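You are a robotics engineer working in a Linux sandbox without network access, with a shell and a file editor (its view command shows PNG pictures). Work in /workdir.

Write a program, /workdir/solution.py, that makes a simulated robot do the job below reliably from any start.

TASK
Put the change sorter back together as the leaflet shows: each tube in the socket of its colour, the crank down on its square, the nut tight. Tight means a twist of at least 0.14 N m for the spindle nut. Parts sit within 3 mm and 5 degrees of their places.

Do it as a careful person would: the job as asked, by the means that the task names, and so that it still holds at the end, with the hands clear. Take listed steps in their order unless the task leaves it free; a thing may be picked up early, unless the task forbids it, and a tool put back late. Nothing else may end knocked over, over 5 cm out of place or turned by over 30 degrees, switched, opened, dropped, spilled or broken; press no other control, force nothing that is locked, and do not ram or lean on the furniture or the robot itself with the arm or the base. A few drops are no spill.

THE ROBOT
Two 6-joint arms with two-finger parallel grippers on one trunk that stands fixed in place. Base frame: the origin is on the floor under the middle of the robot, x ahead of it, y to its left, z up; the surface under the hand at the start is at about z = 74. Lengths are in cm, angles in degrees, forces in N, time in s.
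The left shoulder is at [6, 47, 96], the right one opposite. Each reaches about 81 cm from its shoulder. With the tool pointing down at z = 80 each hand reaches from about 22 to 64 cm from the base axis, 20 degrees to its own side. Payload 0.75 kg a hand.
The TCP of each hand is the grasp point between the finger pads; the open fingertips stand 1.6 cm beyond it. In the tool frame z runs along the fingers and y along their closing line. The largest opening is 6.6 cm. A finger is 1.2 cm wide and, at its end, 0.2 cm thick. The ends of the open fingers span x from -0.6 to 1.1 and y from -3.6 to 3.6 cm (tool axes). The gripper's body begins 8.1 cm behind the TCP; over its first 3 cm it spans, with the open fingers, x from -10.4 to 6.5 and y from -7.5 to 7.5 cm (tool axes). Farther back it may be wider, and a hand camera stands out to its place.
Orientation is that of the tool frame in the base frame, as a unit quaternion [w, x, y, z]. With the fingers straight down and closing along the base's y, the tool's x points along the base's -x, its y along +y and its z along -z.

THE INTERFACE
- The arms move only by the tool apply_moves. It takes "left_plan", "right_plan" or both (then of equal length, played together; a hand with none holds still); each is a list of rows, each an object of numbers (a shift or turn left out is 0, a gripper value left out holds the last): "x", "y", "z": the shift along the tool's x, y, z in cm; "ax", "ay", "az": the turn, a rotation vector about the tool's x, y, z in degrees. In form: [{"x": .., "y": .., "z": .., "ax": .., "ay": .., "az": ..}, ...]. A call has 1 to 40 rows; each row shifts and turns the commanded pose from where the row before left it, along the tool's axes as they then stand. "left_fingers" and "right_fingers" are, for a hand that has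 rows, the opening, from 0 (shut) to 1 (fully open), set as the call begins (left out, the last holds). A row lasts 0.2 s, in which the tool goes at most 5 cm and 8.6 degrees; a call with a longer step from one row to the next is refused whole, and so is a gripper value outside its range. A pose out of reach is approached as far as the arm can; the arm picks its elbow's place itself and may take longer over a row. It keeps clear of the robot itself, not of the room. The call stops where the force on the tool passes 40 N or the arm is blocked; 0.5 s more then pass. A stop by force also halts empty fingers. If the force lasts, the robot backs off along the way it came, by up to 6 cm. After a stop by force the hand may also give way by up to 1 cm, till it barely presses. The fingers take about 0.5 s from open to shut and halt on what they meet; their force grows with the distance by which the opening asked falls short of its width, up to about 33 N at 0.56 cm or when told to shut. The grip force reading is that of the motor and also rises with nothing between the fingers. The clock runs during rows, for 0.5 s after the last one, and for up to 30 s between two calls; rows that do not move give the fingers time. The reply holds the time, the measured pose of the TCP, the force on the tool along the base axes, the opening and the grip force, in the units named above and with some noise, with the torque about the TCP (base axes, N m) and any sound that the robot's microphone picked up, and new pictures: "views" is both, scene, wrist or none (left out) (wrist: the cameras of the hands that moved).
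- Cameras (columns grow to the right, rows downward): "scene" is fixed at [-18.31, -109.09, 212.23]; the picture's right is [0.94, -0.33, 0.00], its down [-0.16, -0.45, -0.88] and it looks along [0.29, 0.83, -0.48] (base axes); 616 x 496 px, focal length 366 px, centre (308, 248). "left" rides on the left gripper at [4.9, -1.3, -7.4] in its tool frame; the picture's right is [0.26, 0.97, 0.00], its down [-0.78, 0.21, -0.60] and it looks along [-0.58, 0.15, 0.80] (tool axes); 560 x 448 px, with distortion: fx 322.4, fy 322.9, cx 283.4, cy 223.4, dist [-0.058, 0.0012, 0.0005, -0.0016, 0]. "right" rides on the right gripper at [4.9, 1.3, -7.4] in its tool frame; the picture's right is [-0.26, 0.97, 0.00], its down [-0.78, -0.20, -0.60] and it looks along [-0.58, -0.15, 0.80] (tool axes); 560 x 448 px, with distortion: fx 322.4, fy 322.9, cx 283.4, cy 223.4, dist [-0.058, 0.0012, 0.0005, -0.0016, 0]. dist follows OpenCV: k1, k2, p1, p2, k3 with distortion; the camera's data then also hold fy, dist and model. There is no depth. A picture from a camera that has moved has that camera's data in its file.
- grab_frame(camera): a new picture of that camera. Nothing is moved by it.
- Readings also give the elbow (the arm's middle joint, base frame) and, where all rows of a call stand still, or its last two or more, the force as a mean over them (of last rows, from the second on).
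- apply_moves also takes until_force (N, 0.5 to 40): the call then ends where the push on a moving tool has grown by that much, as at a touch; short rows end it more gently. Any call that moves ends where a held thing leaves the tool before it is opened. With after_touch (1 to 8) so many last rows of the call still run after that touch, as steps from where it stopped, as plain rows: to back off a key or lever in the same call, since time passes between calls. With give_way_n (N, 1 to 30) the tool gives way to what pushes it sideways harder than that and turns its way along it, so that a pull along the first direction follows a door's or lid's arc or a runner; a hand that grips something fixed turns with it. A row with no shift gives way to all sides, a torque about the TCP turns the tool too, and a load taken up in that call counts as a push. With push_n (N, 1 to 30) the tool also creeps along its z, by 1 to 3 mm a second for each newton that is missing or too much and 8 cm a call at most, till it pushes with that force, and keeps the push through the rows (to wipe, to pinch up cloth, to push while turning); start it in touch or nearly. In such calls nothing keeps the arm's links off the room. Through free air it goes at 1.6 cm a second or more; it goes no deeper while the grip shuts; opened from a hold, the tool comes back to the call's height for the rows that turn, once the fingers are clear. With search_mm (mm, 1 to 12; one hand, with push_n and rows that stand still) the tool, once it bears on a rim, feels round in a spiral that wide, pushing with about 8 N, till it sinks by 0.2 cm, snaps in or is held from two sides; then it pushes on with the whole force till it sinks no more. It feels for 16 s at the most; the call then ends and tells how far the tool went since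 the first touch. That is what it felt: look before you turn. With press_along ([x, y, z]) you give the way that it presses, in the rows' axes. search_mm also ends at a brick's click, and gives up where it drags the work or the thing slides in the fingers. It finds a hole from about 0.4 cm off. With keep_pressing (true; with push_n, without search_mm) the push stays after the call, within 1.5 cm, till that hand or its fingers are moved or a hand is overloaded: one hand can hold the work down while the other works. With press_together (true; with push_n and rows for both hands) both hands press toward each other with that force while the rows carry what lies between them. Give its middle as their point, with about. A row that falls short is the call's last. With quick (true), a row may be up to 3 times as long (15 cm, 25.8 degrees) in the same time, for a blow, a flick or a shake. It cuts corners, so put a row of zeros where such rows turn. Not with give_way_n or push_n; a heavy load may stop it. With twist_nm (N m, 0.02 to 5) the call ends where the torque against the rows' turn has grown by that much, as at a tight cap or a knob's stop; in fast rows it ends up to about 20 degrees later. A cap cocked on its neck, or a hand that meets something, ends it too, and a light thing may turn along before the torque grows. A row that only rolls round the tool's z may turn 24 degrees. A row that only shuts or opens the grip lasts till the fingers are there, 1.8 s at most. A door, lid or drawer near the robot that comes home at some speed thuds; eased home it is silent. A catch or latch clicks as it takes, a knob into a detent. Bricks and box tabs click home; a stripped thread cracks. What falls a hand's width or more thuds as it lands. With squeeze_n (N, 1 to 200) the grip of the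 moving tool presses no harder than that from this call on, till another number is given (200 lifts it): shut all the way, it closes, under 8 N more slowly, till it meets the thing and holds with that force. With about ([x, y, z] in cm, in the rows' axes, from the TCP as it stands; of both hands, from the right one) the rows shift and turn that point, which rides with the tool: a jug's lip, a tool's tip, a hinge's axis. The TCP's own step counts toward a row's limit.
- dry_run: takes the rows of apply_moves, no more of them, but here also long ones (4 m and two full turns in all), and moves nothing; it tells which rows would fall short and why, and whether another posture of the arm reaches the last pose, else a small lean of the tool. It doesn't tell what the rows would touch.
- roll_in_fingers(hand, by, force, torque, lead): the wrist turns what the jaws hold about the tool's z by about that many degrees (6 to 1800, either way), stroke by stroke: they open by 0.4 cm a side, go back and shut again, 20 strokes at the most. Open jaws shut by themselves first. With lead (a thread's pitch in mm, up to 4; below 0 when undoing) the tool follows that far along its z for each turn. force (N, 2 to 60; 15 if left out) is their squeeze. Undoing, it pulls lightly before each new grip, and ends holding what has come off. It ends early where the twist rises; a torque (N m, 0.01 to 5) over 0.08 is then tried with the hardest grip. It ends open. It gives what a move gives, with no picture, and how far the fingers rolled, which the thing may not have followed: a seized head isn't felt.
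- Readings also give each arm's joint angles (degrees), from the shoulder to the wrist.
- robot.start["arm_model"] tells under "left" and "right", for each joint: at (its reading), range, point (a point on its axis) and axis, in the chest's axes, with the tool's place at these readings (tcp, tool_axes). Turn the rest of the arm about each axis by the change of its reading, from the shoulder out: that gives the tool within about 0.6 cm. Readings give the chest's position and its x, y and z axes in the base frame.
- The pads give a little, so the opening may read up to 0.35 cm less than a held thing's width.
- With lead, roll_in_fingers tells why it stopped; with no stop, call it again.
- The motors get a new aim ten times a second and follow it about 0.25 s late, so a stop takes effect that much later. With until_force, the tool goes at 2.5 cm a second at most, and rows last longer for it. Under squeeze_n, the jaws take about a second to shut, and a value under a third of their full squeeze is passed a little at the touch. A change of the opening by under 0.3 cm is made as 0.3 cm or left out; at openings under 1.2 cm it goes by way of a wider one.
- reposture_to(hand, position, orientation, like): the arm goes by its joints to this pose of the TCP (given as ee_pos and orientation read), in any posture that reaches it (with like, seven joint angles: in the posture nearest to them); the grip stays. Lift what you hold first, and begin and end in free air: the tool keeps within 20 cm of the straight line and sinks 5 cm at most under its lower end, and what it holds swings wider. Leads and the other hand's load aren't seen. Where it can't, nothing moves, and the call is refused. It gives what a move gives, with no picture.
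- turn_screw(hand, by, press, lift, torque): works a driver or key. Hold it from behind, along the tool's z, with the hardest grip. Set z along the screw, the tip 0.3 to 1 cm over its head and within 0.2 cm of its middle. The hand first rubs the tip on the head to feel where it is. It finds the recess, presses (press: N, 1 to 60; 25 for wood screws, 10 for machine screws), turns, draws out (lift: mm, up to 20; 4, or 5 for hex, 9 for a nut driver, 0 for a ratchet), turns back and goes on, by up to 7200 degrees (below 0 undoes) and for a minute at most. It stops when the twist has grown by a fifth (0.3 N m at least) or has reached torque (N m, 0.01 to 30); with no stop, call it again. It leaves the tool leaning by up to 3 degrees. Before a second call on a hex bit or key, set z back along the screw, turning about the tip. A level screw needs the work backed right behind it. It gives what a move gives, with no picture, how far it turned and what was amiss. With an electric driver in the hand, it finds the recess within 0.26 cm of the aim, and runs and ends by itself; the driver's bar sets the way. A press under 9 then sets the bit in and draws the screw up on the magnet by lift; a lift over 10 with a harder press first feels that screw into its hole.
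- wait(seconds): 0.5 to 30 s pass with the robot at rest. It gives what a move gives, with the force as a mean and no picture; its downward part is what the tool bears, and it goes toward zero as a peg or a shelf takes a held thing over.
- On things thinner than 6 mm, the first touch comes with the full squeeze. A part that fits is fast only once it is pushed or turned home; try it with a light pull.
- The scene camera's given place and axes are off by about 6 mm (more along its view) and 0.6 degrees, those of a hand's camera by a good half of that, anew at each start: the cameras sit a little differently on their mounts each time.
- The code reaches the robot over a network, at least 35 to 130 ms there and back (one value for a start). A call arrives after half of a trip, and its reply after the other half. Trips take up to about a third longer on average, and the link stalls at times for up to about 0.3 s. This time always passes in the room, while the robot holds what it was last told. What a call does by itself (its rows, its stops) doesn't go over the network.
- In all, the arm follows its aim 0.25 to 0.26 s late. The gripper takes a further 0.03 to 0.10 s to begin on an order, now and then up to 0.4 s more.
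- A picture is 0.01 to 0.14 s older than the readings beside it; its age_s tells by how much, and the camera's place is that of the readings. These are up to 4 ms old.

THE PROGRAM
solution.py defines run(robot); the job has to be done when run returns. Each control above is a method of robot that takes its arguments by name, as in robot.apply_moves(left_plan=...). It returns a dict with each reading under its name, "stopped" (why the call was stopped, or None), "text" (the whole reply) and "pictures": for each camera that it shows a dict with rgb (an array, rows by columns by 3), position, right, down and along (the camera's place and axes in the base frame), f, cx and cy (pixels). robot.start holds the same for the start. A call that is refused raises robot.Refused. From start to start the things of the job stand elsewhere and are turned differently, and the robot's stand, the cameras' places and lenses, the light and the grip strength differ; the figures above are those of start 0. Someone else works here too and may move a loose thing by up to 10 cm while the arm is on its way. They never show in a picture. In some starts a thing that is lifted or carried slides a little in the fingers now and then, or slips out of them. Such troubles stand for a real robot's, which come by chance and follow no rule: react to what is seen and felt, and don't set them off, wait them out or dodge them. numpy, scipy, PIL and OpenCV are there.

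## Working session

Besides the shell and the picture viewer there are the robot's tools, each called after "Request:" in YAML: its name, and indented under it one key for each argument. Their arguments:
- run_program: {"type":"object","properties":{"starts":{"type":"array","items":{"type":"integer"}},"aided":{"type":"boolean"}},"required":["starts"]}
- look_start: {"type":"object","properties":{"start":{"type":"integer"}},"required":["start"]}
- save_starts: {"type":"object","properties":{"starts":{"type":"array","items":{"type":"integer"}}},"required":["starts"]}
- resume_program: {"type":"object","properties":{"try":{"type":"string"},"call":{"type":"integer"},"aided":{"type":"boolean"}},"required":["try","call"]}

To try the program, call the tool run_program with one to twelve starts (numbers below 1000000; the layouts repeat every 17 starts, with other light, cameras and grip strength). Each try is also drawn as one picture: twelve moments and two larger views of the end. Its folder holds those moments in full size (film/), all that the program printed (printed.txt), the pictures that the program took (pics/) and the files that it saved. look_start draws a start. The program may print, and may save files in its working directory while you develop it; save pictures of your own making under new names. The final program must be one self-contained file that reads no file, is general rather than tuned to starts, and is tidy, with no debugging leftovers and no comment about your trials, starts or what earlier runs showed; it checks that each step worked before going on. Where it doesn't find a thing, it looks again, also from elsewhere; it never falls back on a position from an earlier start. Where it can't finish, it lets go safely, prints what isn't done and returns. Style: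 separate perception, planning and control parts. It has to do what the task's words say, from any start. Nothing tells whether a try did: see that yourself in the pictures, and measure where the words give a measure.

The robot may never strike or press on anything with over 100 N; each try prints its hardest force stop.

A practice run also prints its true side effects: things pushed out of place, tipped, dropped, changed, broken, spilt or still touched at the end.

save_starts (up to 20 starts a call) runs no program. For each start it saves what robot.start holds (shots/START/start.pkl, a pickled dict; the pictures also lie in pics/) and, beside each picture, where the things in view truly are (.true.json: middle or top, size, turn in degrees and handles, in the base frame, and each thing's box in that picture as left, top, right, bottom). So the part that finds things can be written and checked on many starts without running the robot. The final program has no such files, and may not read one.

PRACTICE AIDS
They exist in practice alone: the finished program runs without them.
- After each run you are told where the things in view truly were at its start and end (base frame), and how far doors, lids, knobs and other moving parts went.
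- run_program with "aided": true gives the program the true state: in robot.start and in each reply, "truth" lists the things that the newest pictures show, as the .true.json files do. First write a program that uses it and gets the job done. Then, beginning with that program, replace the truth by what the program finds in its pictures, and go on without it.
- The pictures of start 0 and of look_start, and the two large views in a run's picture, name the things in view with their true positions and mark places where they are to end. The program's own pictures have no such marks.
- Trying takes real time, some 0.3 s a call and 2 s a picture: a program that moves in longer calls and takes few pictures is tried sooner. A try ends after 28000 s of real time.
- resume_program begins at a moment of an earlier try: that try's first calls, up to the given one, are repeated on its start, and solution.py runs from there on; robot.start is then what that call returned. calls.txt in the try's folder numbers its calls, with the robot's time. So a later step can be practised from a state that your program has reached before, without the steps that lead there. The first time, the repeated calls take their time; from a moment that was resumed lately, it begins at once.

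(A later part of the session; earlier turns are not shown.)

View /workdir/v/r.png

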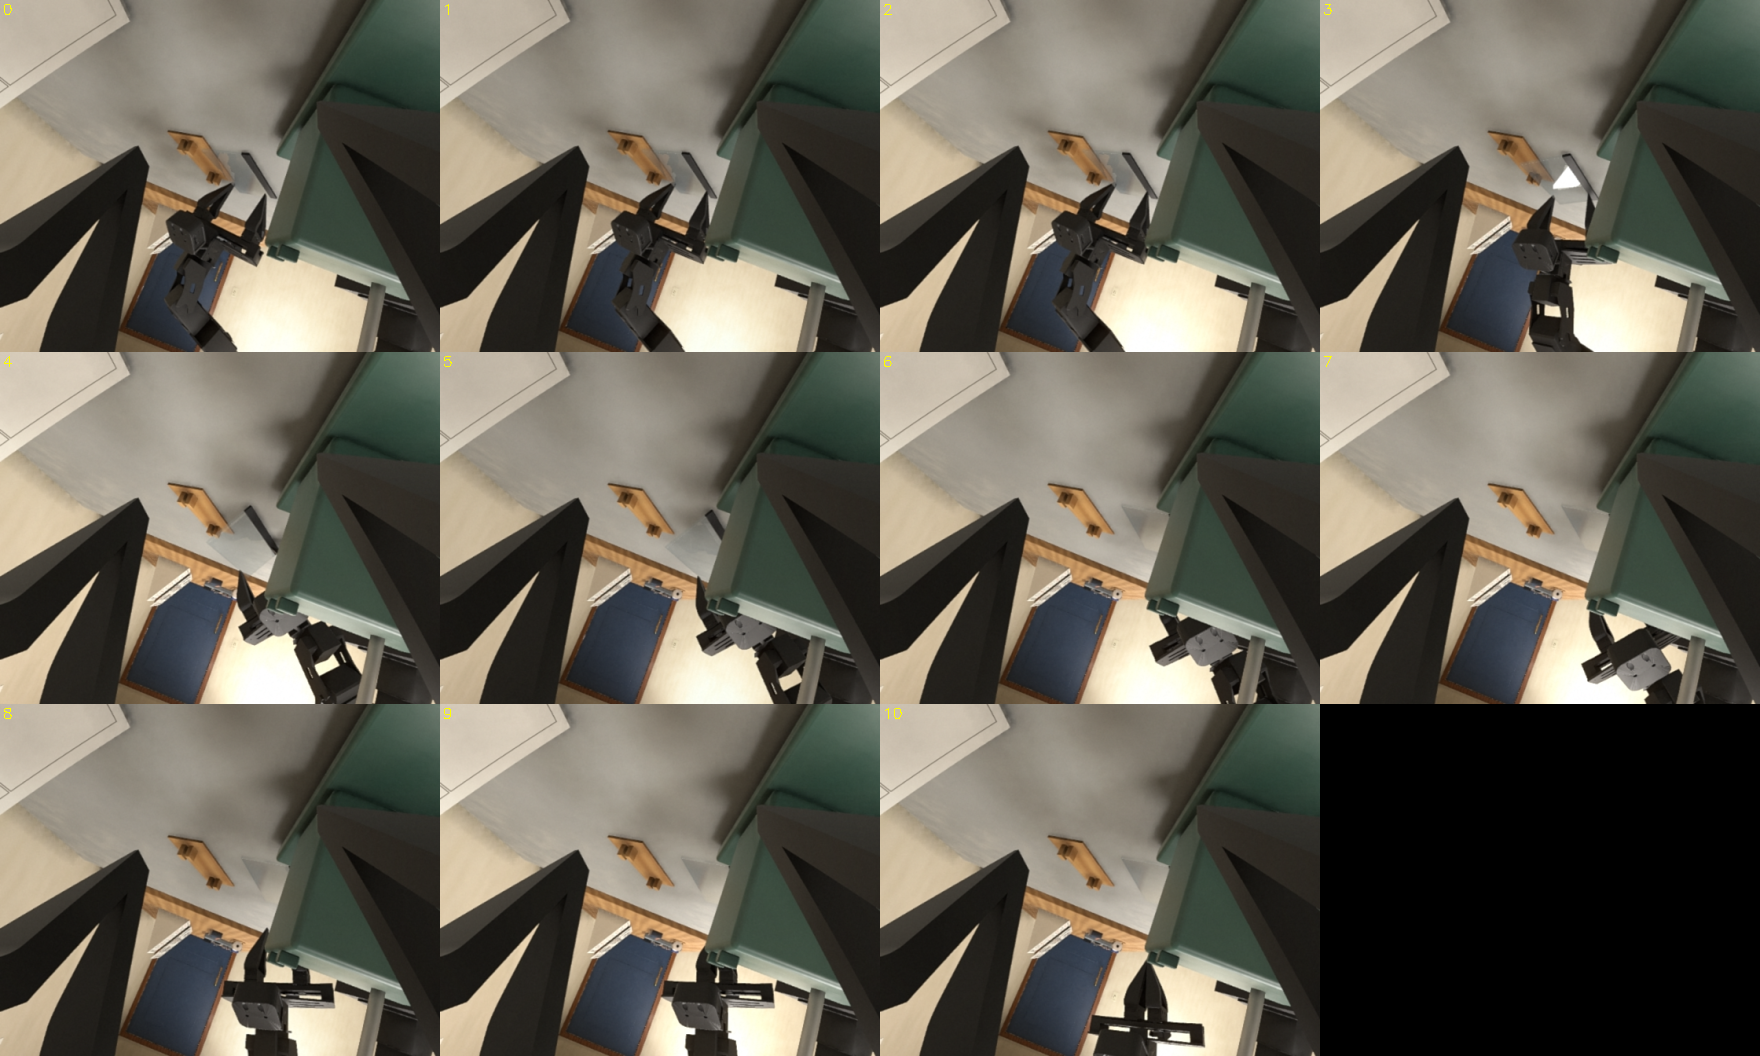

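```bash
cd /workdir; cat runs/071_start462/printed.txt; wc -l runs/071_start462/calls.txt; ls runs/071_start462/pics | tail -150 | grep png | tr '\n' ' '; tail -5 runs/071_start462/calls.txt; cat dev/t462.py; cat dev/t461.py; cat dev/e22.py; cat runs/071_start461/printed.txt | head -5
```

```text
While fitting the crank: the left arm was stopped (stopped in row 7 (left hand): the held thing left the tool; the commanded pose is now the measured one).
While fitting the crank: there was no grasp for it.
While fitting the crank: there was no grasp for it.
While fitting the crank: there was no grasp for it.
While fitting the crank: there was no grasp for it.
While fitting the crank: there was no grasp for it.
While fitting the crank: there was no grasp for it.
While fitting the crank: there was no grasp for it.
While fitting the crank: there was no grasp for it.
While fitting the crank: there was no grasp for it.
While fitting the crank: there was no grasp for it.
While fitting the crank: there was no grasp for it.
While fitting the crank: there was no grasp for it.
While fitting the crank: there was no grasp for it.
While fitting the crank: there was no grasp for it.
While fitting the crank: there was no grasp for it.
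Stopped: the crank could not be fitted.
Not done: crank, nut.
497 runs/071_start462/calls.txt
349_left.png 354_left.png 356_left.png 359_left.png 361_left.png 363_left.png 365_left.png 370_left.png 372_left.png 374_left.png 377_left.png 379_left.png 381_left.png 386_left.png 388_left.png 391_left.png 393_left.png 395_left.png 397_left.png 402_left.png 404_left.png 406_left.png 409_left.png 412_left.png 414_left.png 416_left.png 418_left.png 423_left.png 425_left.png 428_left.png 430_left.png 432_left.png 434_left.png 439_left.png 441_left.png 443_left.png 445_left.png 448_left.png 450_left.png 455_left.png 457_left.png 459_left.png 461_left.png 463_left.png 465_left.png 471_left.png 473_left.png 475_left.png 477_left.png 479_left.png 481_left.png 486_left.png 488_left.png 490_left.png 493_left.png 495_left.png 497_left.png 502_left.png 504_left.png 506_left.png 508_left.png 510_left.png 512_left.png 518_left.png 520_left.png 522_left.png 524_left.png 526_left.png 528_left.png 533_left.png 535_left.png 537_left.png 540_left.png 542_left.png 544_left.png 493 1208.6 s apply_moves
494 1209.4 s apply_moves
495 1210.1 s apply_moves
496 1214.7 s apply_moves
497 1216.6 s apply_moves
exec(open('/workdir/dev/lib.py').read())
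L=layout(3);rng=np.random.default_rng(0)
base=L['base'];bodies=[(PARTS['base'].shape,base),(PARTS['stand'].shape,L['stand']),(PARTS['nut'].shape,L['nut']),(LEAFLET,shift(z=74)),(PLINTH,np.eye(4))]
for n in list(SEATS)[:8]: bodies.append((PARTS[n].shape,base@SEATS[n].pose))
ob=Obstacles(74,bodies,None,26);links=[Linkage(h) for h in HANDS];P=PARTS['crank'];anyw=P._replace(grasps=[*P.grasps,*P.righting.grasps])
def over(x,y,yaw):
    T=turn('z',yaw)@turn('y',-13)@turn('x',180);T=shift(x,y,74-transform(T,P.shape.edges[:,:3])[:,2].min())@T;return T
for x,y,yaw in [(29.9,13.5,95),(29.9,13.5,-85),(31,15,0),(31,15,180),(35,-10,40),(35,-10,220),(42,-30,0),(42,-30,90),(42,-30,180),(42,-30,270),(52,-20,130),(36,5,60)]:
    t=time.time();tr=plan_righting(links,anyw,over(x,y,yaw),ob,rng)
    print(x,y,yaw,'%.1f'%tr.cost,tr.hand,tr.hand and ('lean %.0f'%(180-lean_of(tr.grasp.pose)),'stance %.0f'%lean_of(tr.seat.stance),tr.seat.pose[:2,3],tr.grasp.width),'%.1fs'%(time.time()-t))
T=over(31,15,0)
for l in links:
    ps=plan_picks(l,anyw,T,ob);print(l.hand,[(round(p.cost,1),round(180-lean_of(p.grasp.pose)),p.grasp.width) for p in ps])
    seats=table_seats(P,[180],ob,rng,20)
    for p in ps[:5]: print(plan_set_down(l,p.grasp,seats,ob).cost)
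exec(open('/workdir/dev/lib.py').read())
import sys
def mont(run,n=9):
    fs=sorted(glob.glob(f'/workdir/runs/{run}/pics/*.png'))[-n*2::2]
    montage([cv2.imread(f)[:,:,::-1] for f in fs],3,'/workdir/v/'+sys.argv[2]+'.png',1,[os.path.basename(f) for f in fs])
mont(sys.argv[1],6)
# dev: full job with made-up drops for start numbers 100..299; goes on after a tube, shield or rail fails
import re as _re
_S=int(_re.search(r'start(\d+)',_os.getcwd()).group(1))
_rng=np.random.default_rng(_S);_drops={};_skip=set()
if 100<=_S<300:
    for _n in SEATS:
        if _rng.random()<(0.35 if 'tube' in _n else 0.65):
            _u=_rng.random();_drops[_n]=5 if _u<.3 else 7+int(_rng.integers(4,12)) if _u<.9 else 7+int(_rng.integers(12,25))
_send0=Arm._send
def _send(self,rows,**o):
    held=_G['job'].bench.held(self.hand) if 'job' in _G else []
    if held and held[0] in _drops and len(rows)>3:
        name=held[0];d=_drops[name]
        if d>=len(rows): _drops[name]-=len(rows)
        else:
            del _drops[name]
            _send0(self,rows[:max(d,1)],**o)
            self.note(self.robot.apply_moves(**{self.hand+'_plan':[{}],self.hand+'_fingers':min((self.opening+1.0)/6.6,1)}))
            self.take_over();self.shut();note('DROP',name,_G['job'].world.pose(name)[:3,3],self.opening)
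            raise Trouble('made-up drop')
    _send0(self,rows,**o)
Arm._send=_send
_missing0=Workbench.missing
Workbench.missing=lambda s:[n for n in _missing0(s) if n not in _skip]
_fit0=Assembly.fit
def _fit(self,name):
    try: _fit0(self,name)
    except Defeat as e:
        note('DEFEAT',name,e)
        if not (100<=_S<300) or name in('bowl','disc','crank','nut'): raise
        _skip.add(name);self.bench.vision.searches.pop(name,None);self.bench.vision.last_poses.pop(name,None)
Assembly.fit=_fit
RESUME={332:('038_start332',307,['nut'],[])}
def run(robot):
    try:
        if robot.start['clock']>5:
            r,n,todo,lost=RESUME[_S];_drops.clear()
            j=begin(robot,(r,n));j.bench.vision.searches={}
            for a in j.bench.arms.values(): a.take_over()
            j.recover()
            try:
                for n in todo: j.fit(n);checkpoint('done '+n)
                j.bench.vision.fitted['crank']=j.bench.vision.fitted['crank']@turn('z',30);j.centre_crank()
            except (Trouble,Defeat) as e: note('TROUBLE',e)
            j.withdraw()
        else:
            j=begin(robot);note('drops',_drops);note('UNDONE',j.run())
    except Exception: note(_tb.format_exc())
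While fitting the shield: the left arm was stopped (stopped in row 8 (left hand): the held thing left the tool; the commanded pose is now the measured one).
While fitting the shield: there was no grasp for it.
While fitting the shield: there was no grasp for it.
While fitting the shield: there was no grasp for it.
While fitting the shield: there was no grasp for it.
```

```bash
cd /workdir; cat src/h_delivery.py; cat dev/lib.py; cat dev/t_flip.py
```

```text
# =============================================================================
# Control: setting a part into its seat
# =============================================================================

def grasp_on(world, name):
    """The grasp by which a part is now held."""
    hand = world.holders[name]
    return Grasp(world.pose(hand, name), world.openings[hand], FULL_OPENING, 0)


class Station:
    """A hand at work on a part over its seat, with the other camera watching. Heights count from the seat."""

    def __init__(self, bench, name, seat, grasps):
        """Chooses the best of each hand's grasps, and of the seat's equal places."""
        self.bench, self.world, self.name, self.seat = bench, bench.world, name, seat
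        choices = []
        for hand, options in grasps.items():
            costs, spans = seat_costs(self.world.linkages[hand], options, self.world.pose(seat.host), seat,
                                      bench.obstacles(without=[name]), leeway=0.3)
            choices += [(costs[i, j], hand, options[i], spans[i, j], j) for i, j in enumerate(costs.argmin(1))]
        self.cost, self.hand, self.grasp, self.span, index = min(choices, key=lambda choice: choice[0] + choice[2].cost)
        self.place = equivalents(seat.pose, seat.turns)[index]
        self.arm, self.linkage = bench.arms[self.hand], self.world.linkages[self.hand]
        self.cameras = (self.hand,) if seat.host == 'table' else HANDS
        note('station', name, seat.host, self.hand, self.cost, self.span)

    def frame(self):
        return self.world.pose(self.seat.host) @ self.place

    def grip(self):
        """The pose of the tool in the part's frame."""
        return self.grasp.pose

    def tool_at(self, height, aside=np.eye(4)):
        """The pose of the tool that holds the part at this height, and so far from over its place."""
        return self.frame() @ shift(z=height) @ aside @ self.seat.stance @ self.grip()

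    def offset(self):
        """The part's pose, seen from its place."""
        return inverse(self.frame()) @ self.world.pose(self.name) @ inverse(self.seat.stance)

    def height(self):
        return self.offset()[2, 3]

    def ahead(self):
        """Postures that the arm is going to take."""
        low = self.tool_at(self.seat.slide, turn('z', -np.arange(0, self.span + 1, 15)))
        return self.linkage.solve(np.array([self.tool_at(rise_over(self.seat)), *low, *(low @ shift(z=-APPROACH))]))

    def watch(self):
        """Brings the other camera to where it sees the seat and the part, most of all its outer ends."""
        if self.seat.host == 'table':
            return
        own, base = PARTS[self.name].shape.samples, self.bench.points_on('base', 90)
        radii = np.linalg.norm(own[:, :2], axis=1)
        own = own[self.bench.random.choice(len(own), 50, p=radii ** 8 / (radii ** 8).sum())]
        own = transform(self.frame() @ shift(z=self.seat.ledges[-1].height + 0.5), own)
        nearness = 1 / (3 + np.linalg.norm(base - self.frame()[:3, 3], axis=1)) ** 2
        weights = np.r_[np.full(len(own), 1 / len(own)), nearness / nearness.sum()]
        self.bench.view(OTHER_HAND[self.hand], np.vstack([own, base]), weights, SIDE_VIEW,
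                        self.world.pose(self.hand + ' camera')[:3, 3], ahead=self.ahead())

    def look(self, slide):
        """Looks at the part and the base, which a slide of that length may have nudged."""
        self.world.loosen('base', on_table(slide / 3, slide))
        self.bench.look(*self.cameras)
        if self.bench.vision.misses['base'] >= 2:
            raise Trouble('the base is not where it was')


class Delivery(Station):
    """Takes a held part to a seat and sets it in."""

    # The way past a ledge: the share of its lead (or draw), the height over it, the share of its tilt, the press in N.
    LANDING = [(1, 0.2, 1, 0), (1, 0, 1, 0), (0.3, -0.05, 1, 0.4), (-0.3, -0.1, 1, 0.7), (-0.7, -0.1, 1, 0.7),
               (-1, -0.1, 1, 0.7), (-1, -0.15, 1, 0.8), (-0.5, -0.2, 0.5, 0.8), (0, -0.3, 0, 0.8)]
    TRIES = 8

    def __init__(self, bench, name, seat):
        super().__init__(bench, name, seat, {bench.world.holders[name]: [grasp_on(bench.world, name)]})

    def grip(self):
        return self.world.pose(self.hand, self.name)

    def is_past(self, ledge):
        corners = transform(self.offset(), np.pad(ledge.corners, [(0, 0), (0, 1)]))
        return corners[:, 2].max() < ledge.height - 0.25

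    def look(self, slide):
        """Looks at the part, which may have slid that far in the fingers."""
        self.world.loosen(self.name, self.world.play(self.name, slide, slide / 4))
        super().look(slide)
        if gap(self.grasp.pose, self.grip())[1] > 25:
            raise Trouble(f'the {self.name} has swung in the fingers')

    def pressing(self, tool, force):
        """Joint angles at which the tool presses the part down with this force."""
        joints = self.bench.reach(self.hand, tool)
        return joints + force * self.linkage.bend(joints, self.world.pose(self.name)[:3, 3])

    def approach(self):
        """Carries the part over its seat and brings the other camera to watch."""
        bench, hover = self.bench, rise_over(self.seat)
        stops = self.linkage.solve(np.array([self.tool_at(hover + rise) for rise in np.arange(HOVER, 11)]))
        room = bench.obstacles(without=[self.name]).arm_clearance(self.linkage, stops, bench.carried(self.hand))
        bench.make_way(self.hand, self.ahead())
        best = (np.minimum(room, OPEN_ROOM + 0.3) - 9 * (joint_margin(stops) < 0)).argmax()
        if not bench.travel(self.hand, stops[best]):
            raise Trouble(f'no way to the seat of the {self.name}')
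        self.watch()
        self.look(0.1)
        bench.glide(self.hand, self.tool_at(hover))
        self.look(0.03)

    def lower(self, height):
        """Lets the part down along its guides, a stretch at a time."""
        while self.height() > height + 2.4:
            before = self.height()
            self.bench.glide(self.hand, self.tool_at(max(before - 2.4, height + 1.0)), 0.5, learn=False)
            self.look(0.08)
            note('lower', self.name, pose_twist(self.offset()))
            if self.height() > before - 0.3:
                raise Trouble(f'the {self.name} jams')

    def land(self, ledge):
        """Feels the part past a ledge: its low edge goes in first and is drawn against its side."""
        bench, turns = self.bench, self.seat.turns
        ways = turn('z', np.arange(turns / 2, 360, turns))[:, :3, 0]
        outward = ways[(ways @ inverse(self.frame())[:3] @ np.r_[SHOULDER[self.hand], 1]).argmin()] * (ledge.tilt != 0)
        for attempt in range(self.TRIES):
            stray = twist_pose(bench.random.normal(size=6) * min(attempt, 4) * [0.035, 0.035, 0, 0, 0, 0.006])

            def tool(share, rise, tilt):
                lead = share * (ledge.lead if share > 0 else ledge.draw)
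                swing = lead / ledge.lead * ledge.swing * (-1) ** attempt
                turning = tilt * ledge.tilt * np.cross(outward, [0, 0, 1]) + [0, 0, swing]
                aside = twist_pose(np.r_[lead * outward, np.radians(turning)])
                return self.tool_at(ledge.height + rise, stray @ aside)

            bench.settle(self.hand, tool(1, 0.5, 1), 0.15, self.world.pose(self.name, self.hand)[:3, 3], 2)
            note('aimed', self.name, pose_twist(self.offset()))
            self.arm.follow([self.pressing(tool(*row[:3]), row[3]) for row in self.LANDING], learn=False)
            self.look(0.08)
            note('landed', self.name, attempt, pose_twist(self.offset()), self.height() - ledge.height, self.is_past(ledge))
            if self.is_past(ledge):
                return
            self.rise_to(ledge.height + 0.8)
            self.look(0.05)
        raise Trouble(f'the {self.name} does not go in')

    def insert(self):
        """Takes the part past each ledge and down to its seat."""
        for ledge in self.seat.ledges:
            if not self.is_past(ledge):
                self.lower(ledge.height)
                self.land(ledge)
        self.lower(self.seat.slide)
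        home = self.tool_at(min(self.seat.slide, self.height()))
        self.arm.follow([*self.bench.line_to(self.hand, home, 0.5), self.pressing(home, 0.6)], learn=False)
        note('home', self.name, pose_twist(self.offset()))
        if self.seat.thread:
            self.start_thread()

    def start_thread(self):
        """Gives the nut a first stroke, pressing it down, and tries with a light pull whether it has caught."""
        self.arm.shut(8)
        turns = turn('z', -np.linspace(0, self.span, int(self.span / 4)))
        self.arm.follow([self.pressing(tool, 1.5) for tool in self.tool_at(0, turns)], learn=False)
        sunk = self.height() < -0.35
        self.bench.glide(self.hand, self.tool_at(0.8, turns[-1]), 0.4, learn=False)
        self.look(0.15)
        note('pulled', pose_twist(self.offset()), sunk)
        if self.is_past(self.seat.ledges[0]):
            return self.bench.glide(self.hand, self.tool_at(self.height(), turns[-1]), learn=False)
        if sunk:        # the nut slides over the thread only when it is upside down
            self.rise_to(rise_over(self.seat))
            over = about(PARTS[self.name].shape.centre, turn('x', 180))
            self.world.put(self.name, self.hand, self.world.pose(self.name, self.hand) @ over, covariance(0.1, 2))
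        raise Trouble('the thread has not caught')

    def release(self):
        """Lets go of the part and draws the hand back."""
        self.place = self.place @ turn('z', yaw_of(self.offset()))
        self.arm.set_fingers(release_opening(self.arm.opening) + 0.2)
        self.expect(max(self.height(), 0))
        self.bench.back_off(self.hand)

    def expect(self, drop=0.0):
        """Takes it that the part has gone into its place from this height."""
        if self.seat.host == 'table':
            tilt = lean_of(self.seat.stance)
            pose = self.place @ self.seat.stance if tilt > 80 else self.place
            self.world.put(self.name, 'table', pose, on_table(0.3 + min(tilt / 50, 1), 3 + min(tilt / 5, 10), pose))
        else:
            self.world.put(self.name, self.seat.host, self.place,
                           covariance((0.05, 0.05, 0.12 + drop / 3), (0.8, 0.8, 2)))
        self.bench.vision.misses[self.name] = 0

    def rise_to(self, height):
        rise = max(height - self.height(), 0.5)
        self.bench.glide(self.hand, shift(z=rise) @ self.world.pose(self.hand), 0.6, learn=False)
"""dev: loads the src modules into one namespace"""
import os;os.environ['OMP_NUM_THREADS']=os.environ['OPENBLAS_NUM_THREADS']='1'
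import glob,sys,time,pickle
sys.path.insert(0,'/workdir/dev')
for _f in sorted(glob.glob('/workdir/src/*.py')): exec(compile(open(_f).read(),_f,'exec'))
np.set_printoptions(precision=2,suppress=True,linewidth=200)
TRUE={'change sorter base':'base','front shield':'shield','coin rail':'rail','hopper bowl':'bowl','pocket disc':'disc','hand crank':'crank','spindle nut':'nut','shield stand':'stand'}
def true_poses(things):
    out={}
    for t in things:
        n=TRUE.get(t['name'],t['name']);T=shift(*t['centre'][:2],t['foot_top_z'][0])@turn('z',t['yaw'])
        out[n]=T@{'bowl':shift(y=0.45),'crank':shift(x=-0.88)}.get(n,shift())
    if 'shield' in out and 'stand' not in out: out['stand']=out['shield']@shift(z=-.4)
    return out
def layout(s):
    import json
    return true_poses([t for c in ('scene','left','right') for t in json.load(open(f'/workdir/shots/{s%17}/pics/000_{c}.true.json'))['things']])
def records(run):
    d=run if os.path.isdir(str(run)) else glob.glob('/workdir/runs/%s*'%run)[0]
    out=[]
    with open(d+'/rec.pkl','rb') as f:
        while True:
            try: x=pickle.load(f)
            except (EOFError,pickle.UnpicklingError): break
            if x[0]!='note' and x[2].get('pictures'):
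                for v in x[2]['pictures'].values(): v['rgb']=cv2.imdecode(v['rgb'],1)
            out.append(x)
    return out
def montage(ims,cols,path='/workdir/v/a.png',scale=1,labels=None):
    ims=[cv2.resize(i,None,fx=scale,fy=scale,interpolation=cv2.INTER_AREA if scale<1 else cv2.INTER_CUBIC) for i in ims]
    h=max(i.shape[0] for i in ims);w=max(i.shape[1] for i in ims);out=np.zeros((h*-(-len(ims)//cols),w*cols,3),np.uint8)
    for k,i in enumerate(ims):
        y,x=k//cols*h,k%cols*w;out[y:y+i.shape[0],x:x+i.shape[1]]=i[:,:,::-1]
        cv2.putText(out,str(k if labels is None else labels[k]),(x+2,y+14),0,0.5,(0,255,255),1)
    cv2.imwrite(path,out)
def views(run):
    """(hand, reply) of each wrist picture"""
    return [(h,x[2]) for x in records(run) if x[0]!='note' and x[2].get('pictures') for h in x[2]['pictures'] if h!='scene']
def overlay(pic,items,scale=2):
    im=np.clip(pic.image*135,0,255).astype(np.uint8);im=cv2.resize(im,None,fx=scale,fy=scale,interpolation=cv2.INTER_CUBIC)
    for k,(sh,T) in enumerate(items):
        t=trace(sh,T,pic,[x for j,x in enumerate(items) if j!=k])
        for p,w in zip(t.pixels,t.weights): cv2.circle(im,tuple(np.round(((p+0.5)*scale-0.5)*16).astype(int)),10,(255,255,0) if w>.5 else (255,0,255),-1,cv2.LINE_AA,4)
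    return im
def overlay_world(world,pic,scale=2): return overlay(pic,[(PARTS[n].shape,world.pose(n,pic.hand+' camera')) for n in world.parts()],scale)
def plot(series,w=560,h=300,title=''):
    """series: list of (x,y,colour)"""
    X=np.concatenate([s[0] for s in series]);Y=np.concatenate([s[1] for s in series]);im=np.full((h,w,3),255,np.uint8)
    x0,x1,y0,y1=X.min(),X.max()+1e-9,Y.min(),Y.max()+1e-9
    for x,y,c in series:
        P=np.c_[(np.array(x)-x0)/(x1-x0)*(w-20)+10,h-10-(np.array(y)-y0)/(y1-y0)*(h-30)].astype(np.int32)
        cv2.polylines(im,[P],False,c,1)
        for p in P: cv2.circle(im,tuple(map(int,p)),2,c,-1)
    cv2.putText(im,'%s x %.2f..%.2f y %.2f..%.2f'%(title,x0,x1,y0,y1),(30,14),0,.45,(0,0,0),1);return im
def load_job(run,n=None):
    """job as it was after the look at call n (or the last), and that look's pictures"""
    R=records(run);G={'Workbench':type('W',(),{'look':0}),'np':np}
    looks=[(i,x[2]) for i,x in enumerate(R) if x[0]=='note' and x[1]=='look' and (n is None or x[2]['n']<=n)];i,L=looks[-1]
    src=open('/workdir/dev/rec.py').read();src=src[src.index('def _restore'):src.index('def checkpoint')];exec(src,globals())
    reply=[x for x in R[:i] if x[0]=='apply_moves'][-1][2]
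    class Rb: start=reply
    j=_restore(Rb,L['state']);pics=[j.bench.vision.develop(h,reply['pictures'][h]) for h in HANDS if h in reply['pictures']];j.bench.pictures=pics
    return j,pics
def note(*a): print(*[np.r_[x[:3],np.degrees(x[3:])] if isinstance(x,np.ndarray) and x.shape==(6,) else x for x in a])
def checkpoint(*a): pass
exec(open('/workdir/dev/lib.py').read())
def show(tag,links,pose,ob):
    t=time.time();r=plan_raising(links,pose,ob)
    print(tag,'%.1f'%r.cost,r.hand,r.hand and (r.foot[:3,3],yaw_of(r.foot),r.style),'%.1fs'%(time.time()-t))
    if r.hand and 'rail' not in tag: print(Linkage(r.hand).solve(r.foot@raising_tools(RAISING,*r.style)).round())
    return r
for run,n in (('050_start109',250),('050_start113',270),('050_start110',131)):
    j,pics=load_job(run,n);w=j.world
    r=show(run,w.linkages.values(),w.pose('shield'),j.bench.obstacles(without=['shield']))
    show(run+' no rail',w.linkages.values(),w.pose('shield'),j.bench.obstacles(without=['shield','rail']))
L=layout(2);links=[Linkage(h) for h in HANDS]
S=shift(49,27.3,74.37)@turn('z',-104)@turn('x',92.8)@shift(z=-3.8);print(S)
for out in ((),('rail',)):
    show('461 %s'%(out,),links,S,Obstacles(74,[(PARTS[n].shape,L[n]) for n in L if n in PARTS and n not in('shield',*TUBES,*out)],None,26))
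```

```bash
cd /workdir; ls runs/071_start462/; ls runs/071_start462/pics | grep png | tr '\n' ' ' | cut -c1-2500; echo; awk 'NR>240 && NR<310' runs/071_start462/calls.txt | tr '\n' ';'; echo; awk 'NR>90 && NR<160' runs/071_start461/calls.txt | tr '\n' ';'; ls runs/071_start461/pics | grep png | tr '\n' ' ' | cut -c1-1500
```

```text
calls.txt
film
film.png
pics
printed.txt
solution.py
000_left.png 000_right.png 000_scene.png 003_left.png 003_right.png 007_left.png 010_left.png 013_left.png 017_right.png 020_right.png 022_right.png 025_right.png 027_right.png 033_right.png 038_left.png 038_right.png 040_left.png 040_right.png 046_left.png 046_right.png 051_left.png 051_right.png 054_left.png 056_left.png 062_left.png 068_left.png 068_right.png 070_left.png 070_right.png 075_left.png 075_right.png 080_left.png 080_right.png 083_left.png 085_left.png 091_left.png 096_left.png 096_right.png 098_left.png 098_right.png 103_left.png 103_right.png 107_left.png 107_right.png 110_left.png 112_left.png 117_left.png 121_left.png 121_right.png 123_left.png 123_right.png 128_left.png 128_right.png 132_left.png 132_right.png 135_left.png 137_left.png 143_left.png 145_left.png 145_right.png 147_left.png 147_right.png 152_left.png 152_right.png 154_left.png 154_right.png 156_left.png 156_right.png 161_left.png 161_right.png 163_left.png 165_left.png 168_left.png 174_left.png 178_left.png 178_right.png 180_left.png 180_right.png 183_left.png 183_right.png 188_left.png 188_right.png 191_right.png 193_right.png 199_right.png 203_left.png 203_right.png 206_left.png 206_right.png 210_left.png 210_right.png 212_left.png 212_right.png 216_left.png 216_right.png 218_left.png 218_right.png 223_left.png 223_right.png 225_left.png 225_right.png 229_left.png 229_right.png 231_left.png 231_right.png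 235_left.png 235_right.png 237_left.png 237_right.png 241_left.png 241_right.png 243_left.png 243_right.png 245_left.png 245_right.png 249_left.png 249_right.png 253_left.png 253_right.png 256_right.png 258_right.png 264_right.png 266_left.png 266_right.png 268_left.png 268_right.png 273_left.png 273_right.png 275_left.png 275_right.png 277_left.png 277_right.png 281_left.png 281_right.png 283_right.png 285_left.png 287_left.png 293_left.png 303_left.png 306_left.png 308_left.png 310_left.png 312_left.png 315_left.png 320_left.png 322_left.png 324_left.png 326_left.png 329_left.png 331_left.png 333_left.png 338_left.png 340_left.png 342_left.png 345_left.png 347_left.png 349_left.png 354_left.png 356_left.png 359_left.png 361_left.png 363_left.png 365_left.png 370_left.png 372_left.png 374_left.png 377_left.png 379_left.png 381_left.png 386_left.png 388_left.png 391_left.png 393_left.png 395_left.png 397_left.png 402_left.png 404_left.png 406_left.png 409_left.png 412_left.png 414_left.png 416_left.png 418_left.png 423_left.png 425_left.png 428_left.png 430_left.png 432_

241 543.4 s apply_moves;242 545.8 s apply_moves;243 546.6 s apply_moves;244 550.2 s apply_moves;245 551.0 s apply_moves;246 558.0 s apply_moves;247 558.8 s apply_moves;248 560.5 s apply_moves;249 561.3 s apply_moves;250 562.7 s apply_moves;251 564.3 s apply_moves;252 565.7 s apply_moves;253 567.4 s apply_moves;254 568.2 s apply_moves;255 573.5 s apply_moves;256 575.7 s apply_moves;257 576.5 s reposture_to;258 577.3 s apply_moves;259 578.6 s apply_moves;260 581.0 s apply_moves;261 581.8 s apply_moves;262 583.5 s apply_moves;263 588.2 s apply_moves;264 588.9 s apply_moves;265 597.8 s apply_moves;266 598.5 s apply_moves;267 609.6 s apply_moves;268 610.4 s apply_moves;269 622.7 s apply_moves;270 623.5 s apply_moves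;271 627.2 s apply_moves;272 627.9 s apply_moves;273 630.3 s apply_moves;274 631.0 s apply_moves;275 631.9 s apply_moves;276 632.7 s apply_moves;277 634.4 s apply_moves;278 638.4 s apply_moves;279 639.2 s apply_moves;280 646.4 s apply_moves;281 647.1 s apply_moves;282 655.7 s apply_moves;283 656.5 s apply_moves;284 663.2 s apply_moves;285 664.0 s apply_moves;286 666.4 s apply_moves;287 667.2 s apply_moves;288 671.5 s apply_moves;289 672.3 s apply_moves;290 675.3 s apply_moves;291 676.1 s apply_moves;292 677.1 s apply_moves;293 677.8 s apply_moves;294 679.5 s apply_moves;295 683.9 s apply_moves;296 684.6 s apply_moves;297 689.7 s apply_moves;298 690.5 s apply_moves;299 695.9 s apply_moves;300 696.6 s apply_moves;301 706.3 s apply_moves;302 707.1 s apply_moves;303 712.1 s apply_moves;304 712.9 s apply_moves;305 715.4 s apply_moves;306 716.1 s apply_moves;307 717.2 s apply_moves;308 717.9 s apply_moves;309 719.6 s apply_moves;
91 232.6 s apply_moves;92 234.2 s apply_moves;93 235.9 s apply_moves;94 236.7 s apply_moves;95 241.0 s apply_moves;96 251.0 s apply_moves;97 252.3 s apply_moves;98 253.1 s apply_moves;99 256.2 s apply_moves;100 256.9 s apply_moves;101 259.1 s apply_moves;102 260.2 s apply_moves;103 263.0 s apply_moves;104 263.8 s apply_moves;105 266.2 s apply_moves;106 267.5 s apply_moves;107 269.9 s apply_moves;108 270.6 s apply_moves;109 276.0 s apply_moves;110 276.7 s apply_moves;111 279.1 s apply_moves;112 279.8 s apply_moves;113 281.8 s apply_moves;114 283.0 s apply_moves;115 284.6 s apply_moves;116 285.9 s apply_moves;117 287.9 s apply_moves;118 288.6 s apply_moves;119 292.3 s apply_moves;120 293.0 s reposture_to;121 293.8 s apply_moves;122 295.1 s apply_moves;123 297.5 s apply_moves;124 298.3 s apply_moves;125 299.4 s apply_moves;126 301.8 s apply_moves;127 306.2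 s apply_moves;128 312.3 s apply_moves;129 313.1 s apply_moves;130 320.9 s apply_moves;131 321.7 s apply_moves;132 336.1 s apply_moves;133 336.9 s apply_moves;134 350.5 s apply_moves;135 356.4 s apply_moves;136 357.1 s apply_moves;137 377.8 s apply_moves;138 378.5 s apply_moves;139 379.9 s apply_moves;140 380.6 s apply_moves;141 390.9 s apply_moves;142 391.7 s apply_moves;143 393.0 s apply_moves;144 393.8 s apply_moves;145 404.6 s apply_moves;146 405.3 s apply_moves;147 406.7 s apply_moves;148 407.5 s apply_moves;149 417.6 s apply_moves;150 418.4 s apply_moves;151 419.8 s apply_moves;152 420.5 s apply_moves;153 430.3 s apply_moves;154 431.1 s apply_moves;155 432.4 s apply_moves;156 433.2 s apply_moves;157 443.3 s apply_moves;158 444.0 s apply_moves;159 445.5 s apply_moves;000_left.png 000_right.png 000_scene.png 003_left.png 003_right.png 007_left.png 011_left.png 013_left.png 018_right.png 021_right.png 023_right.png 027_left.png 029_left.png 037_left.png 041_left.png 041_right.png 043_left.png 043_right.png 048_left.png 048_right.png 053_left.png 053_right.png 056_left.png 058_left.png 064_left.png 068_left.png 068_right.png 071_left.png 071_right.png 075_left.png 075_right.png 080_left.png 080_right.png 083_left.png 085_left.png 091_left.png 096_left.png 096_right.png 098_left.png 098_right.png 103_left.png 103_right.png 107_left.png 107_right.png 110_left.png 112_left.png 117_left.png 122_left.png 122_right.png 125_left.png 125_right.png 129_left.png 129_right.png 134_left.png 134_right.png 136_left.png 138_left.png 145_left.png 157_left.png 160_left.png 162_left.png 166_left.png 169_left.png 173_left.png 178_left.png 182_left.png 187_left.png 191_left.png 196_left.png 200_left.png 205_left.png 209_left.png 214_left.png 218_left.png 222_left.png 227_left.png 231_left.png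 
```

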